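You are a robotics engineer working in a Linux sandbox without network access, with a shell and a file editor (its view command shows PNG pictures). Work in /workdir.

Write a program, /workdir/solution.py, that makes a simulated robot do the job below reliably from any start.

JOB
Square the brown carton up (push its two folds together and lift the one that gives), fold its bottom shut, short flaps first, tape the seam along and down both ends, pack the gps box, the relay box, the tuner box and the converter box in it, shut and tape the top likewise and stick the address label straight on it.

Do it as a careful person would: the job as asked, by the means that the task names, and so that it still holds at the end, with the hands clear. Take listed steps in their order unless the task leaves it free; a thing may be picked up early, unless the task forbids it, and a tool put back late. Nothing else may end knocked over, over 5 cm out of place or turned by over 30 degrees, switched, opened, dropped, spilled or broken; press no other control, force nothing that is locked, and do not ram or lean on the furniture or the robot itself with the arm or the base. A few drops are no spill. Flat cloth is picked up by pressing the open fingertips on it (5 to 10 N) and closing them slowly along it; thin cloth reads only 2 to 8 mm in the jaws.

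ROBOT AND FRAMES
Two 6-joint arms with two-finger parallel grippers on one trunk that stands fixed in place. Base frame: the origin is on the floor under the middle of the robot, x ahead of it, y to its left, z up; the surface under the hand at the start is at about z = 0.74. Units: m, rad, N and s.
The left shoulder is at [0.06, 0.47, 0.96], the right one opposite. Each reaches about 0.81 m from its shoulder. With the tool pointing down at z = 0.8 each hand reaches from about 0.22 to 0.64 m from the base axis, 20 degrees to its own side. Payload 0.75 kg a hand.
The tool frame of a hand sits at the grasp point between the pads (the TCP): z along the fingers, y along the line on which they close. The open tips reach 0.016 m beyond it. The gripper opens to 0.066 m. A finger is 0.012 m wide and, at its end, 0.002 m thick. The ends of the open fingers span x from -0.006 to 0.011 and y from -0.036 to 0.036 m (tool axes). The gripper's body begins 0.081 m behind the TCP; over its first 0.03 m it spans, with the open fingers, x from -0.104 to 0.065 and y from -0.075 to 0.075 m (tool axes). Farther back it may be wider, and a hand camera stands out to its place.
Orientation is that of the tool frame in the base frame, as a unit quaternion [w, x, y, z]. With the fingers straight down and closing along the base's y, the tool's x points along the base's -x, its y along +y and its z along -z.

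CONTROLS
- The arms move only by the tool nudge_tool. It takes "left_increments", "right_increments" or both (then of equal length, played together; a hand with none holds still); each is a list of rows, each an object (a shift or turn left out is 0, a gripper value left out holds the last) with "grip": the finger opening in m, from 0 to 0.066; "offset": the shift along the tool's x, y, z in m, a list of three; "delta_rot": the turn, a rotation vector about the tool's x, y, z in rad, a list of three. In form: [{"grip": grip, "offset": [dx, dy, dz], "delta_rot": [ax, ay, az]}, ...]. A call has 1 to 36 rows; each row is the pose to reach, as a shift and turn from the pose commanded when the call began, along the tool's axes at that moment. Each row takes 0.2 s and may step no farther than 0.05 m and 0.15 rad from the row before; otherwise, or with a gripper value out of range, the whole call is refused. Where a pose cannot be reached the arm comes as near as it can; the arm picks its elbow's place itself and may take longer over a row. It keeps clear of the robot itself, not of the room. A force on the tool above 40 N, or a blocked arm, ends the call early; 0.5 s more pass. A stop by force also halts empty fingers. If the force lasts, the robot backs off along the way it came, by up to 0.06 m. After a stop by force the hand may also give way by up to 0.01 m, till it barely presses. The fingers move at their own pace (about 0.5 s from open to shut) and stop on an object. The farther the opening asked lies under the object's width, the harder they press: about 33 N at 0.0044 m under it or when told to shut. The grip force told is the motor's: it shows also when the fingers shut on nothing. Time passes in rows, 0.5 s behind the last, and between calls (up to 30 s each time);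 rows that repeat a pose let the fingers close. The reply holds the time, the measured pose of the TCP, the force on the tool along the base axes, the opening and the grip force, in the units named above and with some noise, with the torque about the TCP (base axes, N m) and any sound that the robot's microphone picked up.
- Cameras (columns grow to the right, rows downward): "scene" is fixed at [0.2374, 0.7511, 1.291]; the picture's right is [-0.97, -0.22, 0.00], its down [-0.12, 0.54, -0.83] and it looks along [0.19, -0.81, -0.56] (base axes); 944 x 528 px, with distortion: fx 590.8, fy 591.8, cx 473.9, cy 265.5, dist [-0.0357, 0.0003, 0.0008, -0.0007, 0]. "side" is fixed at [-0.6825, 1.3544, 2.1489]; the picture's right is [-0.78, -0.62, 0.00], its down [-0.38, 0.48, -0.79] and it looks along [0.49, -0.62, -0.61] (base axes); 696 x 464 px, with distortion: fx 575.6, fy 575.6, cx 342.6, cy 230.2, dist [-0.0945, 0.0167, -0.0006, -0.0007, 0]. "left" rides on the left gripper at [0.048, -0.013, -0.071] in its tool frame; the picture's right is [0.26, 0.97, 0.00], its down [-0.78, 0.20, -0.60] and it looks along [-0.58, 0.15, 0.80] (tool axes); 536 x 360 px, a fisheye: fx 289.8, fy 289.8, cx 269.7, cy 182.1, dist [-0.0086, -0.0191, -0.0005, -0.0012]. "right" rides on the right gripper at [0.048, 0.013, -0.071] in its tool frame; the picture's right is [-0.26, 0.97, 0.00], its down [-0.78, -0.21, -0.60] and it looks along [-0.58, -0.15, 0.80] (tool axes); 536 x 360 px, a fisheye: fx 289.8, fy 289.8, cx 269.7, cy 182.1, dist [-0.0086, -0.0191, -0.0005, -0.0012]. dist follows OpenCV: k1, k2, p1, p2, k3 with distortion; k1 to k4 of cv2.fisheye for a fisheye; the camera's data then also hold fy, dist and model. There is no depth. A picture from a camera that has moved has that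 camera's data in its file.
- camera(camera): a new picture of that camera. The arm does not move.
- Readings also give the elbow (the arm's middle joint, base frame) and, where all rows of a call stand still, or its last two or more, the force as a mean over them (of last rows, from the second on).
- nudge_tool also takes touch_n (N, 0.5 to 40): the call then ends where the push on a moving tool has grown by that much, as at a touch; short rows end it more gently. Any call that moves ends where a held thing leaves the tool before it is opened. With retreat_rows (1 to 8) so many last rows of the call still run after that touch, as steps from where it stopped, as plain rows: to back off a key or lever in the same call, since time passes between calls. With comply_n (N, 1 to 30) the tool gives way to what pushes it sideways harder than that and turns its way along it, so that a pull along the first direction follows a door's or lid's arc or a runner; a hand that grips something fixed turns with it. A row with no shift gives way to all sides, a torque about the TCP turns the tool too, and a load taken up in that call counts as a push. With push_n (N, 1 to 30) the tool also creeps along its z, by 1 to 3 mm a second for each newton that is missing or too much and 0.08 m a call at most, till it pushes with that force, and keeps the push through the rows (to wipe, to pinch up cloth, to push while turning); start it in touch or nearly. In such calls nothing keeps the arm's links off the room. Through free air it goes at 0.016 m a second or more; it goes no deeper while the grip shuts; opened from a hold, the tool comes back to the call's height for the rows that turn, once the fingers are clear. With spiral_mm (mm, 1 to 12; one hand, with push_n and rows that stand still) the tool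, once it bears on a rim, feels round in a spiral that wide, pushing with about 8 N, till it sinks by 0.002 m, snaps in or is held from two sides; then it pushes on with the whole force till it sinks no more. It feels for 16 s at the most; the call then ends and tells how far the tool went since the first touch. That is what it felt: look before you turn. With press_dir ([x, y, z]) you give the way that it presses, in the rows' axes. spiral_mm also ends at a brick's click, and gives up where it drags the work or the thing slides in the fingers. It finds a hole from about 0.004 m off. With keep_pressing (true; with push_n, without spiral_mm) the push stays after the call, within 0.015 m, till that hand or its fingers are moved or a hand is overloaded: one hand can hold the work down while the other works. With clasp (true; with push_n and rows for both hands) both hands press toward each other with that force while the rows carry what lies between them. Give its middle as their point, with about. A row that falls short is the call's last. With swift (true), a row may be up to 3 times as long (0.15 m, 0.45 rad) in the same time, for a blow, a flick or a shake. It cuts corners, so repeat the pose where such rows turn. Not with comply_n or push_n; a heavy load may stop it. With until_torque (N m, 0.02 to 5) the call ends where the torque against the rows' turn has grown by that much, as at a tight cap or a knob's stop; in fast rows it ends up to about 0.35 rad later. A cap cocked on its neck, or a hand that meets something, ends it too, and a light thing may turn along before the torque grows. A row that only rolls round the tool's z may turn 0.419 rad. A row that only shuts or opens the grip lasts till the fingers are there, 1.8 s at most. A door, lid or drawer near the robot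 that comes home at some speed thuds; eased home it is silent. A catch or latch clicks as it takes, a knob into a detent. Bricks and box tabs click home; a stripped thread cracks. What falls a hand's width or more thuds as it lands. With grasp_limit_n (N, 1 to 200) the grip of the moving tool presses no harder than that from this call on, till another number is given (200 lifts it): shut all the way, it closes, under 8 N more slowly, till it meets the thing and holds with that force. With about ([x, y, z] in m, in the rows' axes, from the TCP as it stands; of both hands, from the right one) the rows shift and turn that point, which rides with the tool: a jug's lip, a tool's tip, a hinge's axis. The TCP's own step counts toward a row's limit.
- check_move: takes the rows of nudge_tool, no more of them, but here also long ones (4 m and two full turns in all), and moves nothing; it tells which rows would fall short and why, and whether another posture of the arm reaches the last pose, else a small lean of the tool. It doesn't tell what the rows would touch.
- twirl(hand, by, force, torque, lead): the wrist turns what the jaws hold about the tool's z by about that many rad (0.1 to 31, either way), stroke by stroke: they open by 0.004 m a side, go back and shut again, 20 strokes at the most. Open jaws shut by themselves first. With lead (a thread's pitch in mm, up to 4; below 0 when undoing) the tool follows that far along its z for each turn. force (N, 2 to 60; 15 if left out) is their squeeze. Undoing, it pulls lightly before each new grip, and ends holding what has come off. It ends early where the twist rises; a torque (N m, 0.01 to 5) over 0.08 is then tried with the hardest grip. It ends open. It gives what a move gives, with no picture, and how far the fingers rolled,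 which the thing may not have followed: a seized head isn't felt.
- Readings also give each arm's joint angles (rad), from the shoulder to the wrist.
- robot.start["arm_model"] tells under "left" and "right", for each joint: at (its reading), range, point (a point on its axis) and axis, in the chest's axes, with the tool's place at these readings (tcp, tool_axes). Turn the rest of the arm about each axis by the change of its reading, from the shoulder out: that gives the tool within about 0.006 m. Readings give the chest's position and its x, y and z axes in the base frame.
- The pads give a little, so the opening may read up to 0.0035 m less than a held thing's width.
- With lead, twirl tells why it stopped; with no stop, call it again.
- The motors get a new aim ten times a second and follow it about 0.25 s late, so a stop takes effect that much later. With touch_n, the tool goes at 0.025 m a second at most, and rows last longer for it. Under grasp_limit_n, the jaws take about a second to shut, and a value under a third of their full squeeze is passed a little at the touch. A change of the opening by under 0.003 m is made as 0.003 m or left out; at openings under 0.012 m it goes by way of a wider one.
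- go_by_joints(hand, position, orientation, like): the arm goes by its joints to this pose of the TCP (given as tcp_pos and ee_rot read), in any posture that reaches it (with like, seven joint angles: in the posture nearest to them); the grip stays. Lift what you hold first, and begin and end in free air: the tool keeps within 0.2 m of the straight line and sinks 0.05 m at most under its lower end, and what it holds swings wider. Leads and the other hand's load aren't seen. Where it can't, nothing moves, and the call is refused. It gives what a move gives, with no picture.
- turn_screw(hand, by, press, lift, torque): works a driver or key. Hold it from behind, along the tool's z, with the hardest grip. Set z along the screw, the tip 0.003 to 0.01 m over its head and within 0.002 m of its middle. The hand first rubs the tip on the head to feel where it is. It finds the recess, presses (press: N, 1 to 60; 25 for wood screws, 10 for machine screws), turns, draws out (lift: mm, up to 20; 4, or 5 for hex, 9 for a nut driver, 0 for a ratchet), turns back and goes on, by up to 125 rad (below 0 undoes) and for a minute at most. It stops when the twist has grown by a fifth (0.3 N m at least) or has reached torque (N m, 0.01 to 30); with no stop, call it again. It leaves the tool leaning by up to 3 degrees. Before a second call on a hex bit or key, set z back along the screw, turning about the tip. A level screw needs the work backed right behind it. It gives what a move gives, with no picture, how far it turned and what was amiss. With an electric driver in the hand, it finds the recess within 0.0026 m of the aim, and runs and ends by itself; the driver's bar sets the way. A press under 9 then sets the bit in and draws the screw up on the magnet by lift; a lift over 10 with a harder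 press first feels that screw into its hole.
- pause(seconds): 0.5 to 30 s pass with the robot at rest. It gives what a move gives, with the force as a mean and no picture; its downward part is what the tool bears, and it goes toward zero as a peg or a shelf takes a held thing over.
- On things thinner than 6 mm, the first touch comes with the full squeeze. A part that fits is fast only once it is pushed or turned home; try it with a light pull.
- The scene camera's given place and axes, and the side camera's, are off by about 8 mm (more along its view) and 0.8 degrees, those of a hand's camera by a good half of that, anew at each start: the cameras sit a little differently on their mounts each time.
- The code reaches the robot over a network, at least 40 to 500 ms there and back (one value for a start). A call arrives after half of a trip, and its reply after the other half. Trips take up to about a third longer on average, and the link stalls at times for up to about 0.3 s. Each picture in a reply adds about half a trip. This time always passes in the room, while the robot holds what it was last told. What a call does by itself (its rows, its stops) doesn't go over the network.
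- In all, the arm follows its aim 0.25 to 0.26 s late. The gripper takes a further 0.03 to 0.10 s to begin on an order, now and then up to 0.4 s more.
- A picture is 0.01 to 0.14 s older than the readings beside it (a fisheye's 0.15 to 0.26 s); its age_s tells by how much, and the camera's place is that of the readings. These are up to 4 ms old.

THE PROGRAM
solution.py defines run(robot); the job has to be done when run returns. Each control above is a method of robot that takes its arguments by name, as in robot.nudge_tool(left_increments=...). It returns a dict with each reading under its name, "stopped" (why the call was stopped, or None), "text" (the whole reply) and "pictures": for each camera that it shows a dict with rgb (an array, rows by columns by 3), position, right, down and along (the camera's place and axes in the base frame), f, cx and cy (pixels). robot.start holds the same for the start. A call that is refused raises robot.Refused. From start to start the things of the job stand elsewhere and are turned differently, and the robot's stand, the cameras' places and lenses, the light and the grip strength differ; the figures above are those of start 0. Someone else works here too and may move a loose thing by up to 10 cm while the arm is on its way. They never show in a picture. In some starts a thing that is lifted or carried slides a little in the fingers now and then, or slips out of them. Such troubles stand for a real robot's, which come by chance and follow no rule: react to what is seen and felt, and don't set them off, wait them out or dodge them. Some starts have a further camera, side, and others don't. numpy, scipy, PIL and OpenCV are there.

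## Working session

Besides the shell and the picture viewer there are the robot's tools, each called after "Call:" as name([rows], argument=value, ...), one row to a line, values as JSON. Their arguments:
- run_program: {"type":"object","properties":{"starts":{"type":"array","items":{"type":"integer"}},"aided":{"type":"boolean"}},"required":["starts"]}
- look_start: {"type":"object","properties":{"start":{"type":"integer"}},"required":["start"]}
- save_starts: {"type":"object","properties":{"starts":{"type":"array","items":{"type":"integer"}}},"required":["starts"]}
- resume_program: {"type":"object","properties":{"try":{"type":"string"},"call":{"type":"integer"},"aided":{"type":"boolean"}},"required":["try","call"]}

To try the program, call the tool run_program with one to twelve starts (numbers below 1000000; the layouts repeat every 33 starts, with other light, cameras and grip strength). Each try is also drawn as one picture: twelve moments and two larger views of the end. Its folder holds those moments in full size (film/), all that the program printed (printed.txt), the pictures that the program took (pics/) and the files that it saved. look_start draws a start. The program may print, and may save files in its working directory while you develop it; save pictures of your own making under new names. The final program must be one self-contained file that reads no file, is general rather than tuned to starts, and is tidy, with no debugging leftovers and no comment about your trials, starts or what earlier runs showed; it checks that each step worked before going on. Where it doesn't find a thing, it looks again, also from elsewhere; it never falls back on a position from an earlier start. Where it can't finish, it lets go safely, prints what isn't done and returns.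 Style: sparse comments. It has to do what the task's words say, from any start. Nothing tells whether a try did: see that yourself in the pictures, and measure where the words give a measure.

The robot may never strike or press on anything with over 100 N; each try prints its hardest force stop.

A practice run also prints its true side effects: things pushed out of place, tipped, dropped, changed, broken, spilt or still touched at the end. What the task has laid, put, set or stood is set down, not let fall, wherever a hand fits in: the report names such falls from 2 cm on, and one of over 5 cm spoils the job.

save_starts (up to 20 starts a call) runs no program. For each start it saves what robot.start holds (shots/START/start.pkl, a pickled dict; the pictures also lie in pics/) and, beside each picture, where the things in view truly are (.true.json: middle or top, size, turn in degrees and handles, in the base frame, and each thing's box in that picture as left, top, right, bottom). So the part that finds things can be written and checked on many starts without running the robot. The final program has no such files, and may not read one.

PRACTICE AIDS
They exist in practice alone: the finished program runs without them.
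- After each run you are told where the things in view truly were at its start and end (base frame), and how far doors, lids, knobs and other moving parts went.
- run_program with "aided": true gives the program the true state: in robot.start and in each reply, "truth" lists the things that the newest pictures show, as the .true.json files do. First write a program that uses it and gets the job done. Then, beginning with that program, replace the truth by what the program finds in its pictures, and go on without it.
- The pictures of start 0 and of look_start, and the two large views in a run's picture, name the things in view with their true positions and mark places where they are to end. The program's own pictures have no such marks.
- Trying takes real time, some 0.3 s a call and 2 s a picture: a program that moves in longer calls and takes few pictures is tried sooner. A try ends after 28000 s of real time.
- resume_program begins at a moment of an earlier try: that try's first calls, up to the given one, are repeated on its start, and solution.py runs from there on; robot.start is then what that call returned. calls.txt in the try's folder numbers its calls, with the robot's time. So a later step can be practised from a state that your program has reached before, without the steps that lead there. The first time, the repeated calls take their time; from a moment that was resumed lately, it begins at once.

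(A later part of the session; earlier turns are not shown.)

```bash
cd /workdir && ls && wc -l core.py see.py cal.py fit.py model.py job.py aid.py dev.py dry.py go mk
```

```text
aid.py
aid_old.py
an1.py
an2.py
an3.py
an4.py
an5.py
ba0.py
ba1.py
ba2.py
ba3.py
cal.py
cam.py
core.py
dev.py
dry.py
e1.py
e10.py
e11.py
e12.py
e13.py
e2.py
e3.py
e4.py
e5.py
e6.py
e7.py
e8.py
e9.py
fit.py
fv.py
go
insp.py
job.py
job_old.py
kin.py
lay.py
layouts.pkl
lg
lib0.py
lib1.py
lp.py
main.py
mk
mklay.py
model.py
mont.py
off.py
ol.py
pics
pl.py
pv.py
q.py
runs
see.py
shots
solution.py
st1.py
st2.py
st3.py
st4.py
st5.py
start0
t1.py
t2.py
t3.py
t4.py
t5.py
v
zc.py
  348 core.py
   51 see.py
   80 cal.py
  136 fit.py
  170 model.py
  605 job.py
   43 aid.py
  125 dev.py
   73 dry.py
   17 go
    2 mk
 1650 total
```

```bash
cd /workdir && cat core.py
```

```text
from collections import namedtuple
from functools import partial
from itertools import combinations, product

import cv2
import numpy as np
from numpy.linalg import norm
from scipy.optimize import least_squares
from scipy.spatial.transform import Rotation

HANDS = ("left", "right")
UP = np.array([0.0, 0.0, 1.0])


class Failed(Exception):
    pass


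class Stopped(Failed):
    pass


# ---------------------------------------------------------------- geometry

def vec(*a):
    return np.array(a, float)


def unit(v):
    return v / norm(v, axis=-1, keepdims=True)


def wrap(deg, period=360):
    return (deg + period / 2) % period - period / 2


def cos(deg):
    return np.cos(np.radians(deg))


def sin(deg):
    return np.sin(np.radians(deg))


def rot(v):
    return cv2.Rodrigues(np.asarray(v, float))[0]


def rotvec(R):
    return Rotation.from_matrix(R).as_rotvec()


def Rx(deg):
    c, s = cos(deg), sin(deg)
    return np.array([[1, 0, 0], [0, c, -s], [0, s, c]])


def Ry(deg):
    c, s = cos(deg), sin(deg)
    return np.array([[c, 0, s], [0, 1, 0], [-s, 0, c]])


def Rz(deg):
    c, s = cos(deg), sin(deg)
    return np.array([[c, -s, 0], [s, c, 0], [0, 0, 1]])


def pose(p=(0, 0, 0), R=np.eye(3)):
    T = np.eye(4)
    T[:3, :3], T[:3, 3] = R, p
    return T


def inv(T):
    return pose(-T[:3, :3].T @ T[:3, 3], T[:3, :3].T)


def apply(T, points):
    return np.asarray(points, float) @ T[:3, :3].T + T[:3, 3]


def shifted(T, d):
    return pose(T[:3, 3] + d, T[:3, :3])


def heading(v):
    return np.degrees(np.arctan2(v[1], v[0]))


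def blend(A, B, t):
    Ra = A[:3, :3]
    return pose(A[:3, 3] * (1 - t) + B[:3, 3] * t, Ra @ rot(rotvec(Ra.T @ B[:3, :3]) * t))


def gap(A, B):
    return norm(A[:3, 3] - B[:3, 3]), norm(rotvec(A[:3, :3].T @ B[:3, :3]))


def pointing(azimuth, pitch, roll=0):
    """Tool attitude; at roll 0 the jaws close level and the camera is underneath."""
    return Rz(azimuth) @ Ry(pitch + 90) @ Rz(roll)


def tips_at(p, R, side=0.0):
    """Tool pose that puts the finger ends, or a point `side` along the jaws from them, at p."""
    return pose(p - R @ vec(0, side, TIP), R)


# -------------------------------------------------------------- kinematics

SIDE = {"left": -1, "right": 1}
SHOULDER = {"left": vec(0.06, 0.47, 0.96), "right": vec(0.06, -0.47, 0.96)}
UPPER, FORE, HAND = np.hypot(0.3, 0.05955), 0.3, 0.1997
CRANK = np.arctan2(0.05955, 0.3)
LOW = vec(-3.05, -1.81, 0.04, -3.05, -1.83, -3.05)
HIGH = vec(3.05, 1.22, 3.10, 3.05, 2.19, 3.05)
TIP, OPEN = 0.016, 0.066
# How the soft joints come to rest beside their aim: a fixed part, and a part for each N m of the arm's weight.
SAG = np.array([[0, 3.2, 3.3, 0, -1, 0], [0, 1.38, 0.91, 10, 8, 0]]) / 1000
DRAG = np.array([[2, 2.7, 3.7, 1.8, 2.4, 2], [0, 0.93, 0.71, 1.4, 2.2, 6]]) / 1000
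STIFF = vec(70, 240, 225, 80, 190, 10)
NO_PUSH = np.zeros(3)


def forward(hand, q):
    s, d = SIDE[hand], np.degrees(q)
    waist = Rz(s * d[0])
    elbow = SHOULDER[hand] + UPPER * waist @ vec(np.sin(q[1] + CRANK), 0, np.cos(q[1] + CRANK))
    fore = waist @ Ry(d[1] + d[2] - 90)
    R = fore @ Rx(s * d[3]) @ Ry(d[4]) @ Rx(s * d[5]) @ Ry(90)
    return pose(elbow + FORE * fore[:, 0] + HAND * R[:, 2], R)


def inverse(hand, T, flip=1):
    s, R = SIDE[hand], T[:3, :3]
    w = T[:3, 3] - HAND * R[:, 2] - SHOULDER[hand]
    d = norm(w)
    if not 0.08 < d < UPPER + FORE - 0.002:
        return None
    yaw = np.arctan2(w[1], w[0])
    q1 = np.arccos(w[2] / d) - np.arccos((UPPER ** 2 + d * d - FORE ** 2) / (2 * UPPER * d)) - CRANK
    q2 = np.pi + CRANK - np.arccos((UPPER ** 2 + FORE ** 2 - d * d) / (2 * UPPER * FORE))
    M = (Rz(np.degrees(yaw)) @ Ry(np.degrees(q1 + q2) - 90)).T @ R @ Ry(-90)
    return vec(s * yaw, q1, q2, s * np.arctan2(flip * M[1, 0], -flip * M[2, 0]),
               flip * np.arccos(np.clip(M[0, 0], -1, 1)), s * np.arctan2(flip * M[0, 1], flip * M[0, 2]))


def jacobian(hand, q, point):
    """How a point that rides with the tool moves with each joint."""
    def tips(q):
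        return apply(forward(hand, q), point)
    return np.column_stack([(tips(q + d) - tips(q - d)) / 2e-4 for d in 1e-4 * np.eye(6)])


def own_weight(hand, q):
    upper, fore = 6.3 * np.sin(q[1] + CRANK), 2.9 * np.sin(q[1] + q[2])
    return vec(0, upper + fore, fore, 0, 0, 0) - 9.3 * jacobian(hand, q, (0, 0, -0.11))[2]


class Arm:
    """One arm. Poses are true ones: the readings corrected by `offsets` and `shift`."""

    def __init__(self, hand):
        self.hand = hand
        self.offsets, self.shift = np.zeros(6), np.zeros(3)
        self.trim, self.slip, self.push = np.zeros(6), np.zeros(6), NO_PUSH
        self.working, self.burden, self.grip = vec(0, 0, TIP), None, OPEN
        self.mount = self.read = self.aim = self.sent = self.width = self.force = None

    def true_pose(self, q):
        return shifted(forward(self.hand, q + self.offsets), self.shift)

    def postures(self, T, flip=0):
        found = [inverse(self.hand, shifted(T, -self.shift), f) for f in ((flip,) if flip else (1, -1))]
        found = [q - self.offsets for q in found if q is not None]
        return [q for q in found if np.all(q > LOW + 0.02) and np.all(q < HIGH - 0.02)]

    def need(self, T, near=(0, 0, 0, 0, 0, 0), flip=0):
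        found = self.postures(T, flip)
        if not found:
            raise Failed("the %s hand cannot reach %s" % (self.hand, T[:3, 3].round(3)))
        return min(found, key=lambda q: norm(q - near))

    def follow(self, T, last):
        """The next joints on a path. Where the wrist is nearly straight, the attitude yields a little."""
        q = self.need(T, last)
        if np.abs(q - last).max() < 0.2:
            return q

        def miss(x):
            D = inv(T) @ self.true_pose(x)
            return np.r_[D[:3, 3] + (D[:3, :3] - np.eye(3)) @ self.working, 0.03 * rotvec(D[:3, :3]), 0.002 * (x - last)]
        fit = least_squares(miss, np.clip(last, LOW + 0.02, HIGH - 0.02), bounds=(LOW, HIGH), max_nfev=8)
        if norm(fit.fun[:6]) > 0.005:
            raise Failed("the %s wrist would pass its limit" % self.hand)
        return fit.x

    @property
    def at(self):
        return self.true_pose(self.read)

    @property
    def goal(self):
        return self.true_pose(self.aim)

    @property
    def lag(self):
        return self.goal[:3, 3] - self.at[:3, 3]

    def command(self, q, push=NO_PUSH):
        """The pose to send so that the arm stands at q and bears on the work with `push`."""
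        self.slip = np.clip(self.slip + (q - self.aim) / 0.004, -1, 1)
        self.aim, self.push = q, push
        torque = jacobian(self.hand, q, self.working).T @ push if push.any() else 0
        if self.burden:
            weight, centre = self.burden
            torque = torque + jacobian(self.hand, q, centre)[2] * weight
        weight = own_weight(self.hand, q)
        drag = (DRAG[0] + DRAG[1] * np.abs(weight - torque)) * self.slip
        return forward(self.hand, q - SAG[0] - SAG[1] * weight + drag + self.trim + torque / STIFF)


Way = namedtuple("Way", "pose grip push", defaults=(None, NO_PUSH))


class Bot:
    def __init__(self, robot):
        self.robot = robot
        self.arm = {h: Arm(h) for h in HANDS}
        self.left, self.right = self.arm["left"], self.arm["right"]
        self.take(robot.start)
        for h in HANDS:
            self.sync(h)

    def take(self, reply):
        self.reply = reply
        for h, arm in self.arm.items():
            arm.read = np.delete(reply[h + "_joint angles"], 2)
            arm.width = reply[h + "_gripper_width"]
            arm.force = np.array(reply[h + "_ft_force"])

    def sync(self, hand):
        """Rows count from the commanded pose, so give the arm a known one where it stands."""
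        self.jump(hand, self.arm[hand].read)

    def jump(self, hand, q):
        arm = self.arm[hand]
        arm.aim, arm.slip, arm.trim = arm.read, np.zeros(6), np.zeros(6)
        arm.sent = arm.command(q)
        x, y, z, w = Rotation.from_matrix(arm.sent[:3, :3]).as_quat().tolist()
        self.take(self.robot.go_by_joints(hand=hand, position=arm.sent[:3, 3].tolist(), orientation=[w, x, y, z],
                                          like=np.insert(q, 2, 0).tolist()))

    def play(self, rows, **options):
        """rows: for each hand, equally many (joints, grip, push)."""
        for first in range(0, len(next(iter(rows.values()))), 36):
            call = {}
            for h, part in rows.items():
                arm, base = self.arm[h], inv(self.arm[h].sent)
                call[h + "_increments"] = out = []
                for q, grip, push in part[first:first + 36]:
                    arm.sent = arm.command(q, push)
                    step = base @ arm.sent
                    out.append({"offset": step[:3, 3].tolist(), "delta_rot": rotvec(step[:3, :3]).tolist()})
                    if grip is not None and grip != arm.grip:
                        out[-1]["grip"] = arm.grip = float(np.clip(grip, 0, OPEN))
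            self.take(self.robot.nudge_tool(**call, **options))
            why = self.reply["stopped"] or next((k for k in self.reply if "out of reach" in k), None)
            if why:
                for h in rows:
                    self.sync(h)
                raise Stopped(why)
        for h in rows:
            arm = self.arm[h]
            if abs(arm.aim[3] - arm.read[3]) > 1:
                arm.aim = arm.need(arm.goal, arm.read)

    def swing(self, flips={}, **paths):
        """Through free air, joint by joint; flips may tell for a hand which way its wrist is to bend."""
        for speed in (0.17, 0.1, 0.06):
            try:
                return self.move(speed, True, flips, **paths)
            except Stopped:
                if speed < 0.1:
                    raise

    def move(self, speed=0.17, by_joints=False, flips={}, hold=1, squeeze=None, **paths):
        """Each hand gets a pose, a Way or a list of them; the hands pass their waypoints together."""
        paths = {h: [w if isinstance(w, Way) else Way(w) for w in (p if isinstance(p, list) else [p])]
                 for h, p in paths.items()}
        rows = {h: [(self.arm[h].aim, self.arm[h].grip, self.arm[h].push)] for h in paths}
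        for k in range(max(map(len, paths.values()))):
            ends = {h: p[min(k, len(p) - 1)] for h, p in paths.items()}
            far, turn = np.max([gap(self.arm[h].true_pose(rows[h][-1][0]), w.pose) for h, w in ends.items()], axis=0)
            steps = 12 if by_joints else 1 + int(max(far / 0.02, turn / 0.06))
            legs = {h: self.leg(self.arm[h], rows[h][-1][0], w.pose, steps, by_joints, flips.get(h, 0))
                    for h, w in ends.items()}
            clock = np.cumsum([0, *np.max([self.pace(self.arm[h], legs[h], speed) for h in paths], axis=0)])
            n = max(1, int(clock[-1] + 0.95)) + max(int(norm(w.push - rows[h][-1][2]) / 3) for h, w in ends.items())
            for h, w in ends.items():
                _, grip, push = rows[h][-1]
                wider = 0 if w.grip is None else w.grip - grip
                for t in np.arange(1, n + 1) / n:
                    q = vec(*(np.interp(t * clock[-1], clock, joint) for joint in legs[h].T))
                    rows[h].append((q, grip + wider * t, push + (w.push - push) * t))
        self.play({h: r[1:] + r[-1:] * hold for h, r in rows.items()}, **({"grasp_limit_n": squeeze} if squeeze else {}))

    @staticmethod
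    def leg(arm, q, T, steps, by_joints, flip):
        if by_joints:
            qs = np.linspace(q, arm.need(T, q / 3, flip), steps + 1)
            tips = np.array([forward(arm.hand, q)[:3, 3] for q in qs]) - SHOULDER[arm.hand]
            dip = np.linspace(tips[0, 2], tips[-1, 2], steps + 1) - tips[:, 2]
            qs[:, 1] -= np.maximum(dip, 0) / norm(tips[:, :2], axis=1)
            return qs
        qs, start = [q], arm.true_pose(q)
        for k in range(steps):
            qs.append(arm.follow(blend(start, T, (k + 1) / steps), qs[-1]))
        return np.array(qs)

    @staticmethod
    def pace(arm, qs, speed):
        """Rows for each step of a leg. Far out the arm droops, and must go slowly so as not to count as blocked."""
        Ts = np.array([forward(arm.hand, q) for q in qs])
        far, turn = np.transpose([gap(a, b) for a, b in zip(Ts, Ts[1:])])
        rise = np.diff(Ts[:, 2, 3]) / (far + 1e-9)
        droop = vec(*(own_weight(arm.hand, q)[1] for q in qs[1:])) ** 2 * (0.00023 if arm.burden else 0.00016)
        speed = np.clip((0.053 - droop * (0.6 + 0.4 * rise)) / 0.25, 0.02, speed)
        return np.max([far / (0.2 * speed), turn / 0.11, np.abs(np.diff(qs, axis=0)).max(1) / 0.2], axis=0) + 1e-6

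    def settle(self, *hands, tol=0.001):
        """In free air, trim away what is left between aim and reading."""
        for _ in range(2):
            arms = [self.arm[h] for h in hands if norm(self.arm[h].lag) > tol]
            for arm in arms:
                arm.trim = np.clip(arm.trim + 0.8 * (arm.aim - arm.read), -0.03, 0.03)
            if arms:
                self.play({arm.hand: [(arm.aim, None, NO_PUSH)] * 2 for arm in arms})

    def bear(self, hand, push, reach=0.02):
        """Press on what the hand touches, following it by up to `reach` where it gives way."""
        arm, way, gone = self.arm[hand], unit(push), 0.0
        for _ in range(4):
            step = min(-arm.lag @ way, reach - gone)
            if abs(step) < 0.001 and np.allclose(arm.push, push):
                break
            gone += step
            self.move(speed=0.05, **{hand: Way(shifted(arm.goal, way * step), push=push)})
```

```bash
cd /workdir && cat job.py | head -420
```

```text
# ----------------------------------------------------------------- looking

def vantage(hand, spot, back=0.17, turn=0):
    """The tool's pose that puts a spot in the middle of what its camera sees past the fingers."""
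    way = (spot - SHOULDER[hand])[:2]
    back, azimuth = np.clip(back, norm(way) - 0.5, norm(way) - 0.22), heading(way) + turn * SIDE[hand]
    return tips_at(spot + Rz(azimuth) @ vec(-back, 0, 0.21), pointing(azimuth, 24 + heading((back + 0.07, 0.28))))


def rise(b, spot, *hands, back=0.17, turn=0):
    b.swing(flips=dict.fromkeys(hands, 1), **{h: Way(vantage(h, spot, back, turn), OPEN) for h in hands})


def seek(b, hopes, *hands, back=0.17, turn=35):
    """Looks from above, and then from elsewhere, until one of the hopes is seen."""
    spot = middle(*next(iter(hopes.items())))
    for farther, higher, aside in ((0, 0, 0), (0.04, 0.04, 15), (0.08, 0.02, -12)):
        rise(b, spot + UP * higher, *hands, back=back + farther, turn=aside)
        name, F = find(look(b, *hands), hopes, 0.13 + farther, turn + 500 * farther)
        if name:
            return name, F
    raise Failed("the %s is not to be seen" % next(iter(hopes)))


def approach(b, name, near, hands, stance, turn=35):
    """Takes a stance over a thing and looks again from there, as it may have been moved meanwhile."""
    for _ in range(4):
        near = seek(b, {name: near}, *hands, turn=turn)[1]
        stance(near)
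        seen = find(look(b, *hands), {name: near}, 0.012, 5)[1]
        if seen is not None:
            return seen
        b.move(**{h: shifted(b.arm[h].goal, UP * 0.06) for h in hands})
    raise Failed("the %s does not stay where it was seen" % name)


def inspect(b, hopes, hands=HANDS, back=0.17):
    """Finds the carton, and tells in which of the states it is."""
    state, b.carton = seek(b, hopes, *hands, back=back)
    show(b, 'seen ' + state)  #D
    return state


def advance(b, before, after, step, tries=3):
    """Repeats a step until the carton is seen in the state that it leads to."""
    for attempt in range(tries):
        expected = step(attempt)
        if inspect(b, {after: expected, before: b.carton}) == after:
            return
    raise Failed("no %s came of the %s" % (after, before))


def clearance(discs, F, low, high):
    local = apply(inv(F), discs * vec(1, 1, 0))[:, :2]
    return (norm(local - np.clip(local, low, high), axis=1) - discs[:, 2]).min()


def together(ways):
    return {h: [way[h] for way in ways] for h in HANDS}


# ---------------------------------------------------------------- squaring

CORNER = vec(0.0105, 0, TIP)


def corner_at(F, p, R, side=0.0, grip=0, push=NO_PUSH):
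    """Puts the camera-side corner of the finger ends at p; all in the frame F."""
    return Way(F @ pose(vec(*p) - R @ (CORNER + vec(0, side, 0)), R), grip, F[:3, :3] @ push)


def room_for_flat(discs):
    """Where the flat carton lies well in reach with room for a finger at each fold."""
    def merit(place):
        x, y, yaw = place
        F = pose((x, y, TABLE), Rz(yaw))
        room = min(clearance(discs, F, (-0.126, -0.26), (0.126, 0.11)), clearance(discs, F, (-0.02, -0.3), (0.02, 0.13)))
        return min(room, 0.012) - 0.15 * abs(x - 0.445) - 0.05 * abs(y - 0.03) - 0.0004 * abs(yaw)
    x, y, yaw = max(product(np.arange(0.425, 0.49, 0.01), np.arange(-0.06, 0.1, 0.005), range(-12, 20, 4)), key=merit)
    return pose((x, y, TABLE), Rz(yaw))


def hover(b, ways):
    """Brings the hands over the flat carton, and follows it if it is then not seen there."""
    for _ in range(4):
        b.swing(flips=dict.fromkeys(HANDS, 1), **{h: way._replace(grip=OPEN) for h, way in ways(b.carton).items()})
        seen = find(look(b, *HANDS), {"flat carton": b.carton}, 0.012, 4)[1]
        if seen is not None:
            b.carton = seen
            return seen
        inspect(b, {"flat carton": b.carton})
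    raise Failed("the flat carton does not stay where it was seen")


def drag(b, goal):
    def fingers(F, z, press=0):
        return {h: Way(F @ tips_at(vec(0, y, z), pointing(90 * SIDE[h], 81, 180)), 0, -UP * press)
                for h, y in (("left", 0.08), ("right", -0.2))}
    for _ in range(3):
        far, turn = gap(b.carton, goal)
        if far < 0.012 and turn < 0.06:
            return
        C = hover(b, lambda F: fingers(F, 0.13))
        beyond = shifted(goal, 0.008 * unit(goal[:3, 3] - C[:3, 3]))
        b.move(**fingers(C, 0.03))
        b.move(speed=0.05, **together([fingers(C, 0.01), fingers(C, 0.008, 7)]))
        b.move(speed=0.07, **together([fingers(beyond, 0.008, 7), fingers(goal, 0.008, 7), fingers(goal, 0.012)]))
        show(b, 'dragged')  #D
        b.move(**fingers(goal, 0.06))
        inspect(b, {"flat carton": goal})


def square(b, attempt):
    """The left hand stops one fold while the right pushes the other and leads it up and over."""
    drag(b, room_for_flat(b.discs))
    left, right, foot = b.left, b.right, 0.012

    def stop(F, y, z, pitch=78.5, push=NO_PUSH):
        return corner_at(F, (0, y, z), pointing(-90, pitch, 180), push=push)

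    # The hand leans so that, with one finger on the table, the other meets the fold just under its upper layer.
    def lead(F, y, z, pitch=78, push=NO_PUSH):
        return corner_at(F, (0.005, y, z), Ry((-9.5, -11, -8)[attempt % 3]) @ pointing(90, pitch, 170), foot, 0.02, push)

    def corner(arm):
        return apply(inv(C) @ arm.at, CORNER + vec(0, foot * (arm is right), 0))

    def arc(a, force, slid=0.0, pitch=78, slant=1.0, up=0.0):
        return lead(C, y + 0.15 * (1 - cos(a)) - slid, z + 0.15 * sin(a) - 0.005 + 0.003 * min(a / 45, 1) + up, pitch,
                    vec(0, cos(a * slant), -sin(a * slant)) * force)

    def back(a, force, slid, pitch, up=0.0):
        return stop(C, 0.116 - slid - up * cos(a), 0.007 + up * sin(a), pitch, vec(0, -force, 0))

    def span():
        return norm(corner(right) - corner(left))

    C = hover(b, lambda F: dict(left=stop(F, 0.116, 0.13), right=lead(F, -0.268, 0.13)))
    b.move(left=stop(C, 0.116, 0.02), right=lead(C, -0.268, 0.025))
    b.move(speed=0.04, left=stop(C, 0.116, 0, push=-UP * 6), right=lead(C, -0.268, 0.006, push=-UP * 4))
    for h, force in zip(HANDS, (6, 4)):
        b.bear(h, -UP * force, 0.008)
    low, z = corner(left)[2], corner(right)[2]
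    b.move(speed=0.03, right=[lead(C, -0.268, z + 0.002), lead(C, -0.25, z + 0.002, push=vec(0, 3, 0))]); show(b, 'close up low %.1f touch %.1f up %.1f' % (low * 1000, z * 1000, (corner(right)[2] - z) * 1000))
    b.move(speed=0.03, right=lead(C, corner(right)[1], z, push=vec(0, 4, -4)))
    (_, y, z), flat = corner(right), span(); show(b, 'down %.1f y %.0f span %.0f' % (z * 1000, y * 1000, flat * 1000))
    b.move(speed=0.025, right=[lead(C, y, z, push=vec(0, 8, -1)), arc(12, 8, slant=0)]); show(b, 'lift %.1f' % ((flat - span()) * 1000))
    for a in (12, 28) if flat - span() < 0.018 else ():
        if a == 12:
            flat = span()
        b.move(speed=0.04, hold=2, right=arc(a, 20, slant=0.5), left=stop(C, 0.116, low, push=vec(0, -8.4, -5)))
        show(b, 'push %.1f' % ((flat - span()) * 1000))  #D
    if not 0.006 < flat - span() < 0.018:
        b.move(speed=0.05, right=lead(C, y - 0.004, z + 0.008), left=stop(C, 0.118, 0.006))
        b.move(right=lead(C, y - 0.004, 0.12), left=stop(C, 0.118, 0.12))
        return C @ pose((0.1255, 0, 0))
    slid = np.clip(C[1, 3] + 0.045, 0, 0.12)
    b.move(speed=0.06, right=[arc(30, 7), arc(40, 7, slid / 3), arc(50, 7, slid / 1.5), arc(60, 8, slid, 77), arc(72, 12, slid, 75), arc(84, 17, slid, 75)],
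           left=[back(30, 6, 0, 75), back(40, 7, slid / 3, 73), back(50, 7, slid / 1.5, 73), back(60, 7, slid, 70), back(72, 6, slid, 64, 0.005),
                 back(84, 4, slid, 57, 0.02)]); show(b, 'arc84')

    # From here the table's friction holds the carton. The creases spring back, so the walls go well past upright.
    b.move(speed=0.1, left=stop(C, 0.15 - slid, 0.05, 57), right=arc(96, 17, slid, 75)); show(b, 'arc96')
    b.move(left=stop(C, 0.26 - slid, 0.2, 57))
    b.move(speed=0.06, hold=12, right=[arc(108, 11, slid, 75), arc(120, 6, slid, 75), arc(135, 4, slid, 75)]); show(b, 'arc135')
    b.move(speed=0.08, right=[arc(120, 0, slid, 75, up=0.005), arc(100, 0, slid, 75, up=0.03)])
    b.move(right=arc(90, 0, slid + 0.04, 75, up=0.08))
    return C @ pose((0.1255, -slid, 0))


# ----------------------------------------------------------------- turning

def pinch(K, pitch, grip=None, back=0.0, press=0):
    """Both hands at the short flaps."""
    R = pointing(0, pitch)
    return {h: Way(K @ pose(vec(0, -SIDE[h] * 0.11, 0) - back * R[:, 2], R), grip, -UP * press) for h in HANDS}


def stand_up(b, goal, length):
    """Takes the lying carton by its near short flaps and turns it up over its far edge."""
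    start, end = b.carton, goal @ pose((-0.078, 0, 0))

    def flaps(F, tilt):
        return F @ pose(Ry(tilt) @ vec(-length, 0, 0.078))

    def carried(t):
        F = shifted(blend(start, end, np.clip(1.25 * t - 0.25, 0, 1)), UP * 0.025 * min(1, 4 * t))
        return pinch(flaps(F, (105 - low) * t), low + (105 - low) * t)

    # The flatter the hands begin, the farther they can turn it; near the robot its platform is in their way.
    lying = flaps(start, 0)
    low = np.interp(lying[0, 3] - 0.11 * abs(lying[1, 0]), (0.28, 0.32), (46, 31))
    b.swing(**pinch(shifted(lying, UP * 0.1), 48, 0.05, 0.07))
    b.move(**pinch(lying, 48, back=0.05))
    b.settle(*HANDS)
    b.move(speed=0.08, **together([pinch(lying, 48, back=0.01), pinch(lying, low)]))
    b.move(hold=5, squeeze=20, **pinch(lying, low, 0)); show(b, 'pinched %.1f %.1f low %d' % (b.left.width * 1000, b.right.width * 1000, low))
    b.move(speed=0.1, **together([carried(t) for t in np.arange(1, 9) / 8])); show(b, 'carried')
    b.move(speed=0.04, **pinch(flaps(end, 105 - low), 105, press=4)); show(b, 'foot')
    b.move(speed=0.06, squeeze=8, **together([pinch(flaps(end, tilt), pitch, press=4) for tilt, pitch in
                                               zip(np.linspace(105 - low, 90, 4), (105, 104, 100, 94))])); show(b, 'rolled')
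    b.move(**pinch(flaps(end, 90), 92))
    b.move(hold=3, squeeze=200, **pinch(flaps(end, 90), 88, 0.04))
    b.move(**pinch(flaps(end, 90), 70, back=0.06))
    return goal


def swivel(b, yaw):
    """Turns the standing carton on the spot, between open fingers at its short walls."""
    start = b.carton
    goal = pose(start[:3, 3], Rz(yaw))

    def cage(F, half, z=0.14, squeeze=0):
        return {h: corner_at(F, (0, -s * half, z), pointing(90 * s, 45), grip=OPEN, push=vec(0, s * squeeze, 0))
                for h, s in SIDE.items()}
    b.swing(**cage(start, 0.14, 0.22))
    b.move(**cage(start, 0.13))
    b.move(speed=0.06, **together([cage(blend(start, goal, t), 0.11, squeeze=3) for t in (0, 0, 0.33, 0.67, 1)] + [cage(goal, 0.14)]))
    b.move(**cage(goal, 0.15, 0.22))
    return goal


def lay_down(b):
    """Clasps the standing carton between the finger ends, about which it swings on to its side."""
    if heading(b.carton[:3, 0]) > 25:
        inspect(b, {"taped bottom": swivel(b, 12)})
    start, end = b.carton @ pose((0.078, 0, 0)), pose((0.325, -0.04, TABLE), Rz(5))

    def clasp(F, tilt, lift=0.0, half=0.112, squeeze=0.0, press=0.0):
        K, ways = F @ pose(Ry(tilt) @ vec(-0.125, 0, 0.1315) + UP * lift), {}
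        for h, s in SIDE.items():
            R = Ry(min(tilt, 60) - 15) @ pointing(90 * s, 8)
            ways[h] = Way(K @ pose(vec(0, -s * half, 0) - R @ vec(-0.0055, 0, TIP), R), 0, s * squeeze * K[:3, 1] - UP * press)
        return ways

    b.swing(flips={"left": -1, "right": 1}, **clasp(start, 0, 0.12, 0.15))
    b.move(**clasp(start, 0, 0, 0.135))
    b.settle(*HANDS)
    b.move(speed=0.05, **together([clasp(start, 0), clasp(start, 0, squeeze=8)])); show(b, 'clasped')
    b.move(speed=0.1, **together([clasp(blend(start, end, t), 62 * t, 0.02, squeeze=8) for t in np.linspace(0, 1, 6)])); show(b, 'turned')
    b.move(speed=0.06, **together([clasp(end, a, squeeze=6, press=1.5) for a in (62, 72, 81, 90)]))
    b.move(speed=0.05, **together([clasp(end, 90), clasp(end, 90, half=0.14)]))
    b.move(**clasp(end, 90, 0.13, 0.16))
    return end @ pose((0.18, 0, 0))


def carry(b, goal, rim):
    def flaps(F, up=0.0, grip=None, back=0.0):
        K = F @ pose((0.012, 0, rim + 0.0575 + up))
        return {h: pinch(K, 74 - 12 * s, grip, back)[h] for h, s in SIDE.items()}
    start = b.carton
    b.swing(**flaps(start, 0.01, 0.04, 0.05))
    b.settle(*HANDS)
    b.move(speed=0.08, **together([flaps(start, back=0.04), flaps(start)]))
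    b.move(hold=5, squeeze=20, **flaps(start, grip=0)); show(b, 'pinched %.1f %.1f' % (b.left.width * 1000, b.right.width * 1000))
    b.move(speed=0.08, **together([flaps(blend(start, goal, t), 0.015) for t in np.linspace(0, 1, 4)]))
    b.move(speed=0.05, **flaps(goal))
    b.move(hold=3, squeeze=200, **flaps(goal, grip=0.04))
    b.move(**flaps(goal, back=0.045))
    return goal


# ----------------------------------------------------------------- folding

SPAN = 0.052
HOLD = pose((0, 0.065, 0), Rz(-30))


def fold_shorts(b, rim):
    """Both at once, so that the carton stays put, and so far in that they spring back to level."""
    B = shifted(b.carton, UP * rim)

    def shorts(a, r, force=0.0, up=0.0):
        y, z = 0.11 - r * sin(a) + 0.002 * cos(a), -0.0035 + r * cos(a) + 0.002 * sin(a) + up
        pitch, skew = np.interp(a, (100, 150), (42, 70)), np.interp(a, (0, 80), (25, 0))
        return {h: corner_at(B, (0, -s * y, z), pointing(azimuth, pitch), push=vec(0, s * cos(a), -sin(a)) * force)
                for (h, s), azimuth in zip(SIDE.items(), (-90, 90 - skew))}

    b.swing(**shorts(-35, 0.09, up=0.07))
    b.move(**shorts(-35, 0.075))
    b.move(speed=0.12, **together([shorts(a, np.interp(a, (90, 150), (0.05, 0.025)), np.interp(a, (0, 20, 90, 155), (0, 3, 4, 9)))
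                                   for a in (*range(-15, 141, 15), 155)])); show(b, 'shorts in')
    b.take(b.robot.pause(seconds=12))
    b.move(**together([shorts(120, 0.03), shorts(80, 0.047), shorts(20, 0.11), shorts(0, 0.14)]))
    return b.carton


def astride(B, z, force=0):
    """The left hand's open fingers, one on each long flap."""
    return corner_at(B @ HOLD, (0, 0, z), pointing(-90, 40), 0, SPAN, -UP * force)


def fold_longs(b, rim):
    """Each hand hooks one long flap down; the left then holds both."""
    B = shifted(b.carton, UP * rim)

    def longs(a, force=0.0, up=0.0, out=0.0):
        slope, lap = min(18, 90 - a), np.interp(a, (0, 70), (0.02, 0.035))
        x = 0.075 - 0.075 * sin(a) + 0.002 * cos(a) + lap * cos(slope)
        z = 0.075 * cos(a) + 0.002 * sin(a) - lap * sin(slope) + up
        return {h: corner_at(B @ pose(R=Rz(turn)), (x, -0.06 - out, z), pointing(60, 24), 0.002,
                             push=vec(-sin(slope), 0, -cos(slope)) * force) for h, turn in (("left", 180), ("right", 0))}

    b.swing(flips={"left": -1}, **longs(0, up=0.05, out=0.015))
    b.move(**longs(0, up=0.015))
    b.settle(*HANDS)
    for part in (((0, 2), (10, 5), (22, 7)), ((35, 7), (50, 6)), ((65, 6), (80, 9), (90, 12))):
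        b.move(speed=0.08, **together([longs(a, force) for a, force in part]))
    show(b, '90')  #D
    near = (-SPAN / 2 - 0.002, 0, 0.003)
    b.move(speed=0.08, left=[corner_at(B @ HOLD, near, pointing(-90, *turn), push=-UP * 11) for turn in ((35, 0), (38, 12))])
    b.move(speed=0.02, left=corner_at(B @ HOLD, near, pointing(-90, 38, 12), near[0], SPAN, -UP * 11))
    b.move(speed=0.05, left=[astride(B, 0.003, 12), astride(B, 0.003, 18)])
    b.move(right=[longs(90, up=0.02)["right"], longs(90, up=0.08, out=0.04)["right"]]); show(b, 'held %.1f' % (b.left.lag[2] * 1000))
    return b.carton


# ------------------------------------------------------------------ taping

def gun_turn(azimuth, dip, up=90):
    return Rz(azimuth) @ Ry(dip) @ Rx(up)


def rolled(home, t):
    """The gun is too heavy to be lifted lying, so it is drawn near and rolled up on its nose first."""
    R = gun_turn(heading(home[:3, 0]) - 25 * t * t, 55 * t ** 0.8, 8 + 82 * t)
    flat, place = abs(R[2, 2]), home[:2, 3]
    place = place + (np.clip(place, (0, -0.42), (0.63, 0)) - place) * min(t / 0.3, 1)
    return pose((*place, TABLE + 0.029 * flat + 0.0125 * np.sqrt(1 - flat ** 2)), R)


def hanging(home):
    return pose(rolled(home, 1)[:3, 3] + vec(-0.08, 0, 0.11), gun_turn(-50, 90))


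def over_gun(home, up=0.0, lean=0):
    T = pose((home @ GRASP)[:3, 3], (rolled(home, 0) @ GRASP)[:3, :3])
    return T @ pose((0, 0, -up), Ry(lean))


def fetch_gun(b):
    right = b.right

    def stance(F):
        b.swing(flips={"right": -1}, right=over_gun(F, 0.18, 18))
        b.move(right=Way(over_gun(F, 0.1), 0.055))
        b.settle("right")
    b.gun = approach(b, "tape gun", b.gun, ["right"], stance)
    b.move(speed=0.08, right=over_gun(b.gun))
    b.move(hold=5, squeeze=200, right=Way(right.goal, 0)); show(b, 'gripped %.1f %.1f' % (right.width * 1000, b.reply['right_gripper_force']))
    b.move(speed=0.1, right=[rolled(b.gun, t) @ GRASP for t in (0.05, 0.15, 0.3, 0.45, 0.6, 0.75, 0.9, 1)])
    right.trim, right.burden, right.working = np.zeros(6), (3.5, apply(inv(GRASP), (-0.115, 0.05, 0))), inv(GRASP)[:3, 3]
    b.move(right=hanging(b.gun) @ GRASP); show(b, 'gun up')
    b.held = GRASP


def return_gun(b):
    right = b.right
    b.move(right=[hanging(b.gun) @ b.held, shifted(rolled(b.gun, 1), UP * 0.03) @ b.held])
    b.move(speed=0.06, right=shifted(rolled(b.gun, 1), UP * 0.002) @ b.held)
    right.burden, right.working = None, vec(0, 0, TIP)
    b.move(speed=0.1, right=[rolled(b.gun, t) @ b.held for t in (0.9, 0.75, 0.6, 0.45, 0.3, 0.15, 0.05, 0)]); show(b, 'lying', ['right'])
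    b.move(speed=0.05, hold=3, right=Way(shifted(right.goal, -UP * 0.002), 0.055))
    b.move(right=[right.goal @ pose((0, 0, -0.06)), over_gun(b.gun, 0.18, 18)])
    rise(b, middle("tape gun", b.gun), "right")


def heard(b, sound):
    return str(b.reply.get("heard", "")).count(sound)


def tape(b, rim):
    """Up the right end, along the seam and down the left end, where the blade cuts it."""
    B = shifted(b.carton, UP * rim)

    def roller(y, z, dip, along=0.0, up=0.0):
        return Way(B @ pose((0, y, z), gun_turn(-90, dip)) @ b.held, push=B[:3, :3] @ vec(0, along, up))

    def aside(x, y, z, force=0):
        return corner_at(B, (x, y, z), pointing(-135, 35), push=-UP * force)

    def say(t): show(b, t, ['right']); gun_show(b, b.held, B)  #D
    b.move(right=[roller(-0.17, 0.0, 110), roller(-0.14, -0.038, 130)]); say('at wall')
    b.held = find_held(*look(b, "right"))
    if b.held is None:
        b.held = GRASP
    b.move(speed=0.04, right=roller(-0.124, -0.038, 130, 6)); say('on wall')
    b.move(speed=0.04, right=roller(-0.124, -0.01, 130, 4.5, 3)); say('up wall')
    b.move(speed=0.05, right=[roller(-0.128, 0, 130, 0, 3), roller(-0.126, 0.03, 125, 0, 3), roller(-0.1, 0.028, 110, 2, 2),
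                              roller(-0.092, 0.0145, 100, 1, -7)]); say('on top')
    b.move(speed=0.05, right=[roller(0, 0.0145, 90, 1, -8), roller(0, 0.0145, 90, -1, -10)]); say('along')

    # The roller holds the flaps while the left hand makes way and steadies the carton from the side.
    b.move(speed=0.05, left=[astride(B, 0.004), astride(B, 0.025)])
    b.move(left=[shifted(astride(B, 0.03).pose, B[:3, 1] * 0.02), aside(0.056, 0.07, 0.025)])
    b.move(speed=0.06, left=aside(0.056, 0.06, 0.003, 18))
    b.move(speed=0.05, right=roller(0.095, 0.0145, 55, 0, -7)); say('end')
    b.move(speed=0.04, right=[roller(0.105, 0.0145, 48, 0, -5), roller(0.135, 0.02, 35), roller(0.137, -0.003, 17)])

    # On this end the gun gives way in the grip, so the roller's height is reckoned from how near the hand comes to the wall.
    z, force, rips, length = -0.003, 6.0, heard(b, "rip"), norm(b.held[:2, 3])
    for _ in range(9):
        dip = np.interp(z, (-0.034, -0.003), (24, 16))
        b.move(speed=0.02, right=roller(0.122, z, dip, -force, -1))
        rips += heard(b, "rip")
        _, out, up = apply(inv(B), b.right.at[:3, 3])
        depth = np.sqrt(length ** 2 - (out - 0.126) ** 2) - up; say('down %.0f %d' % (depth * 1000, rips))
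        if depth > 0.039:
            break
        if rips < 1 + int(depth > 0.021) and force < 9:
            force += 1.5
        else:
            z -= min(0.011, 0.042 - depth)
    b.move(speed=0.04, right=[roller(0.13, z, dip), roller(0.14, -0.03, 50)])
    b.move(speed=0.1, right=[roller(0.16, -0.02, 55), roller(0.16, 0.07, 55)]); say('cut')
    cut = heard(b, "snap")
    b.move(right=[roller(0.05, 0.08, 70), roller(-0.14, 0.07, 90)], left=[aside(0.056, 0.06, 0.003), aside(0.07, 0.11, 0.08)])
    if not cut and not heard(b, "snap"):
```

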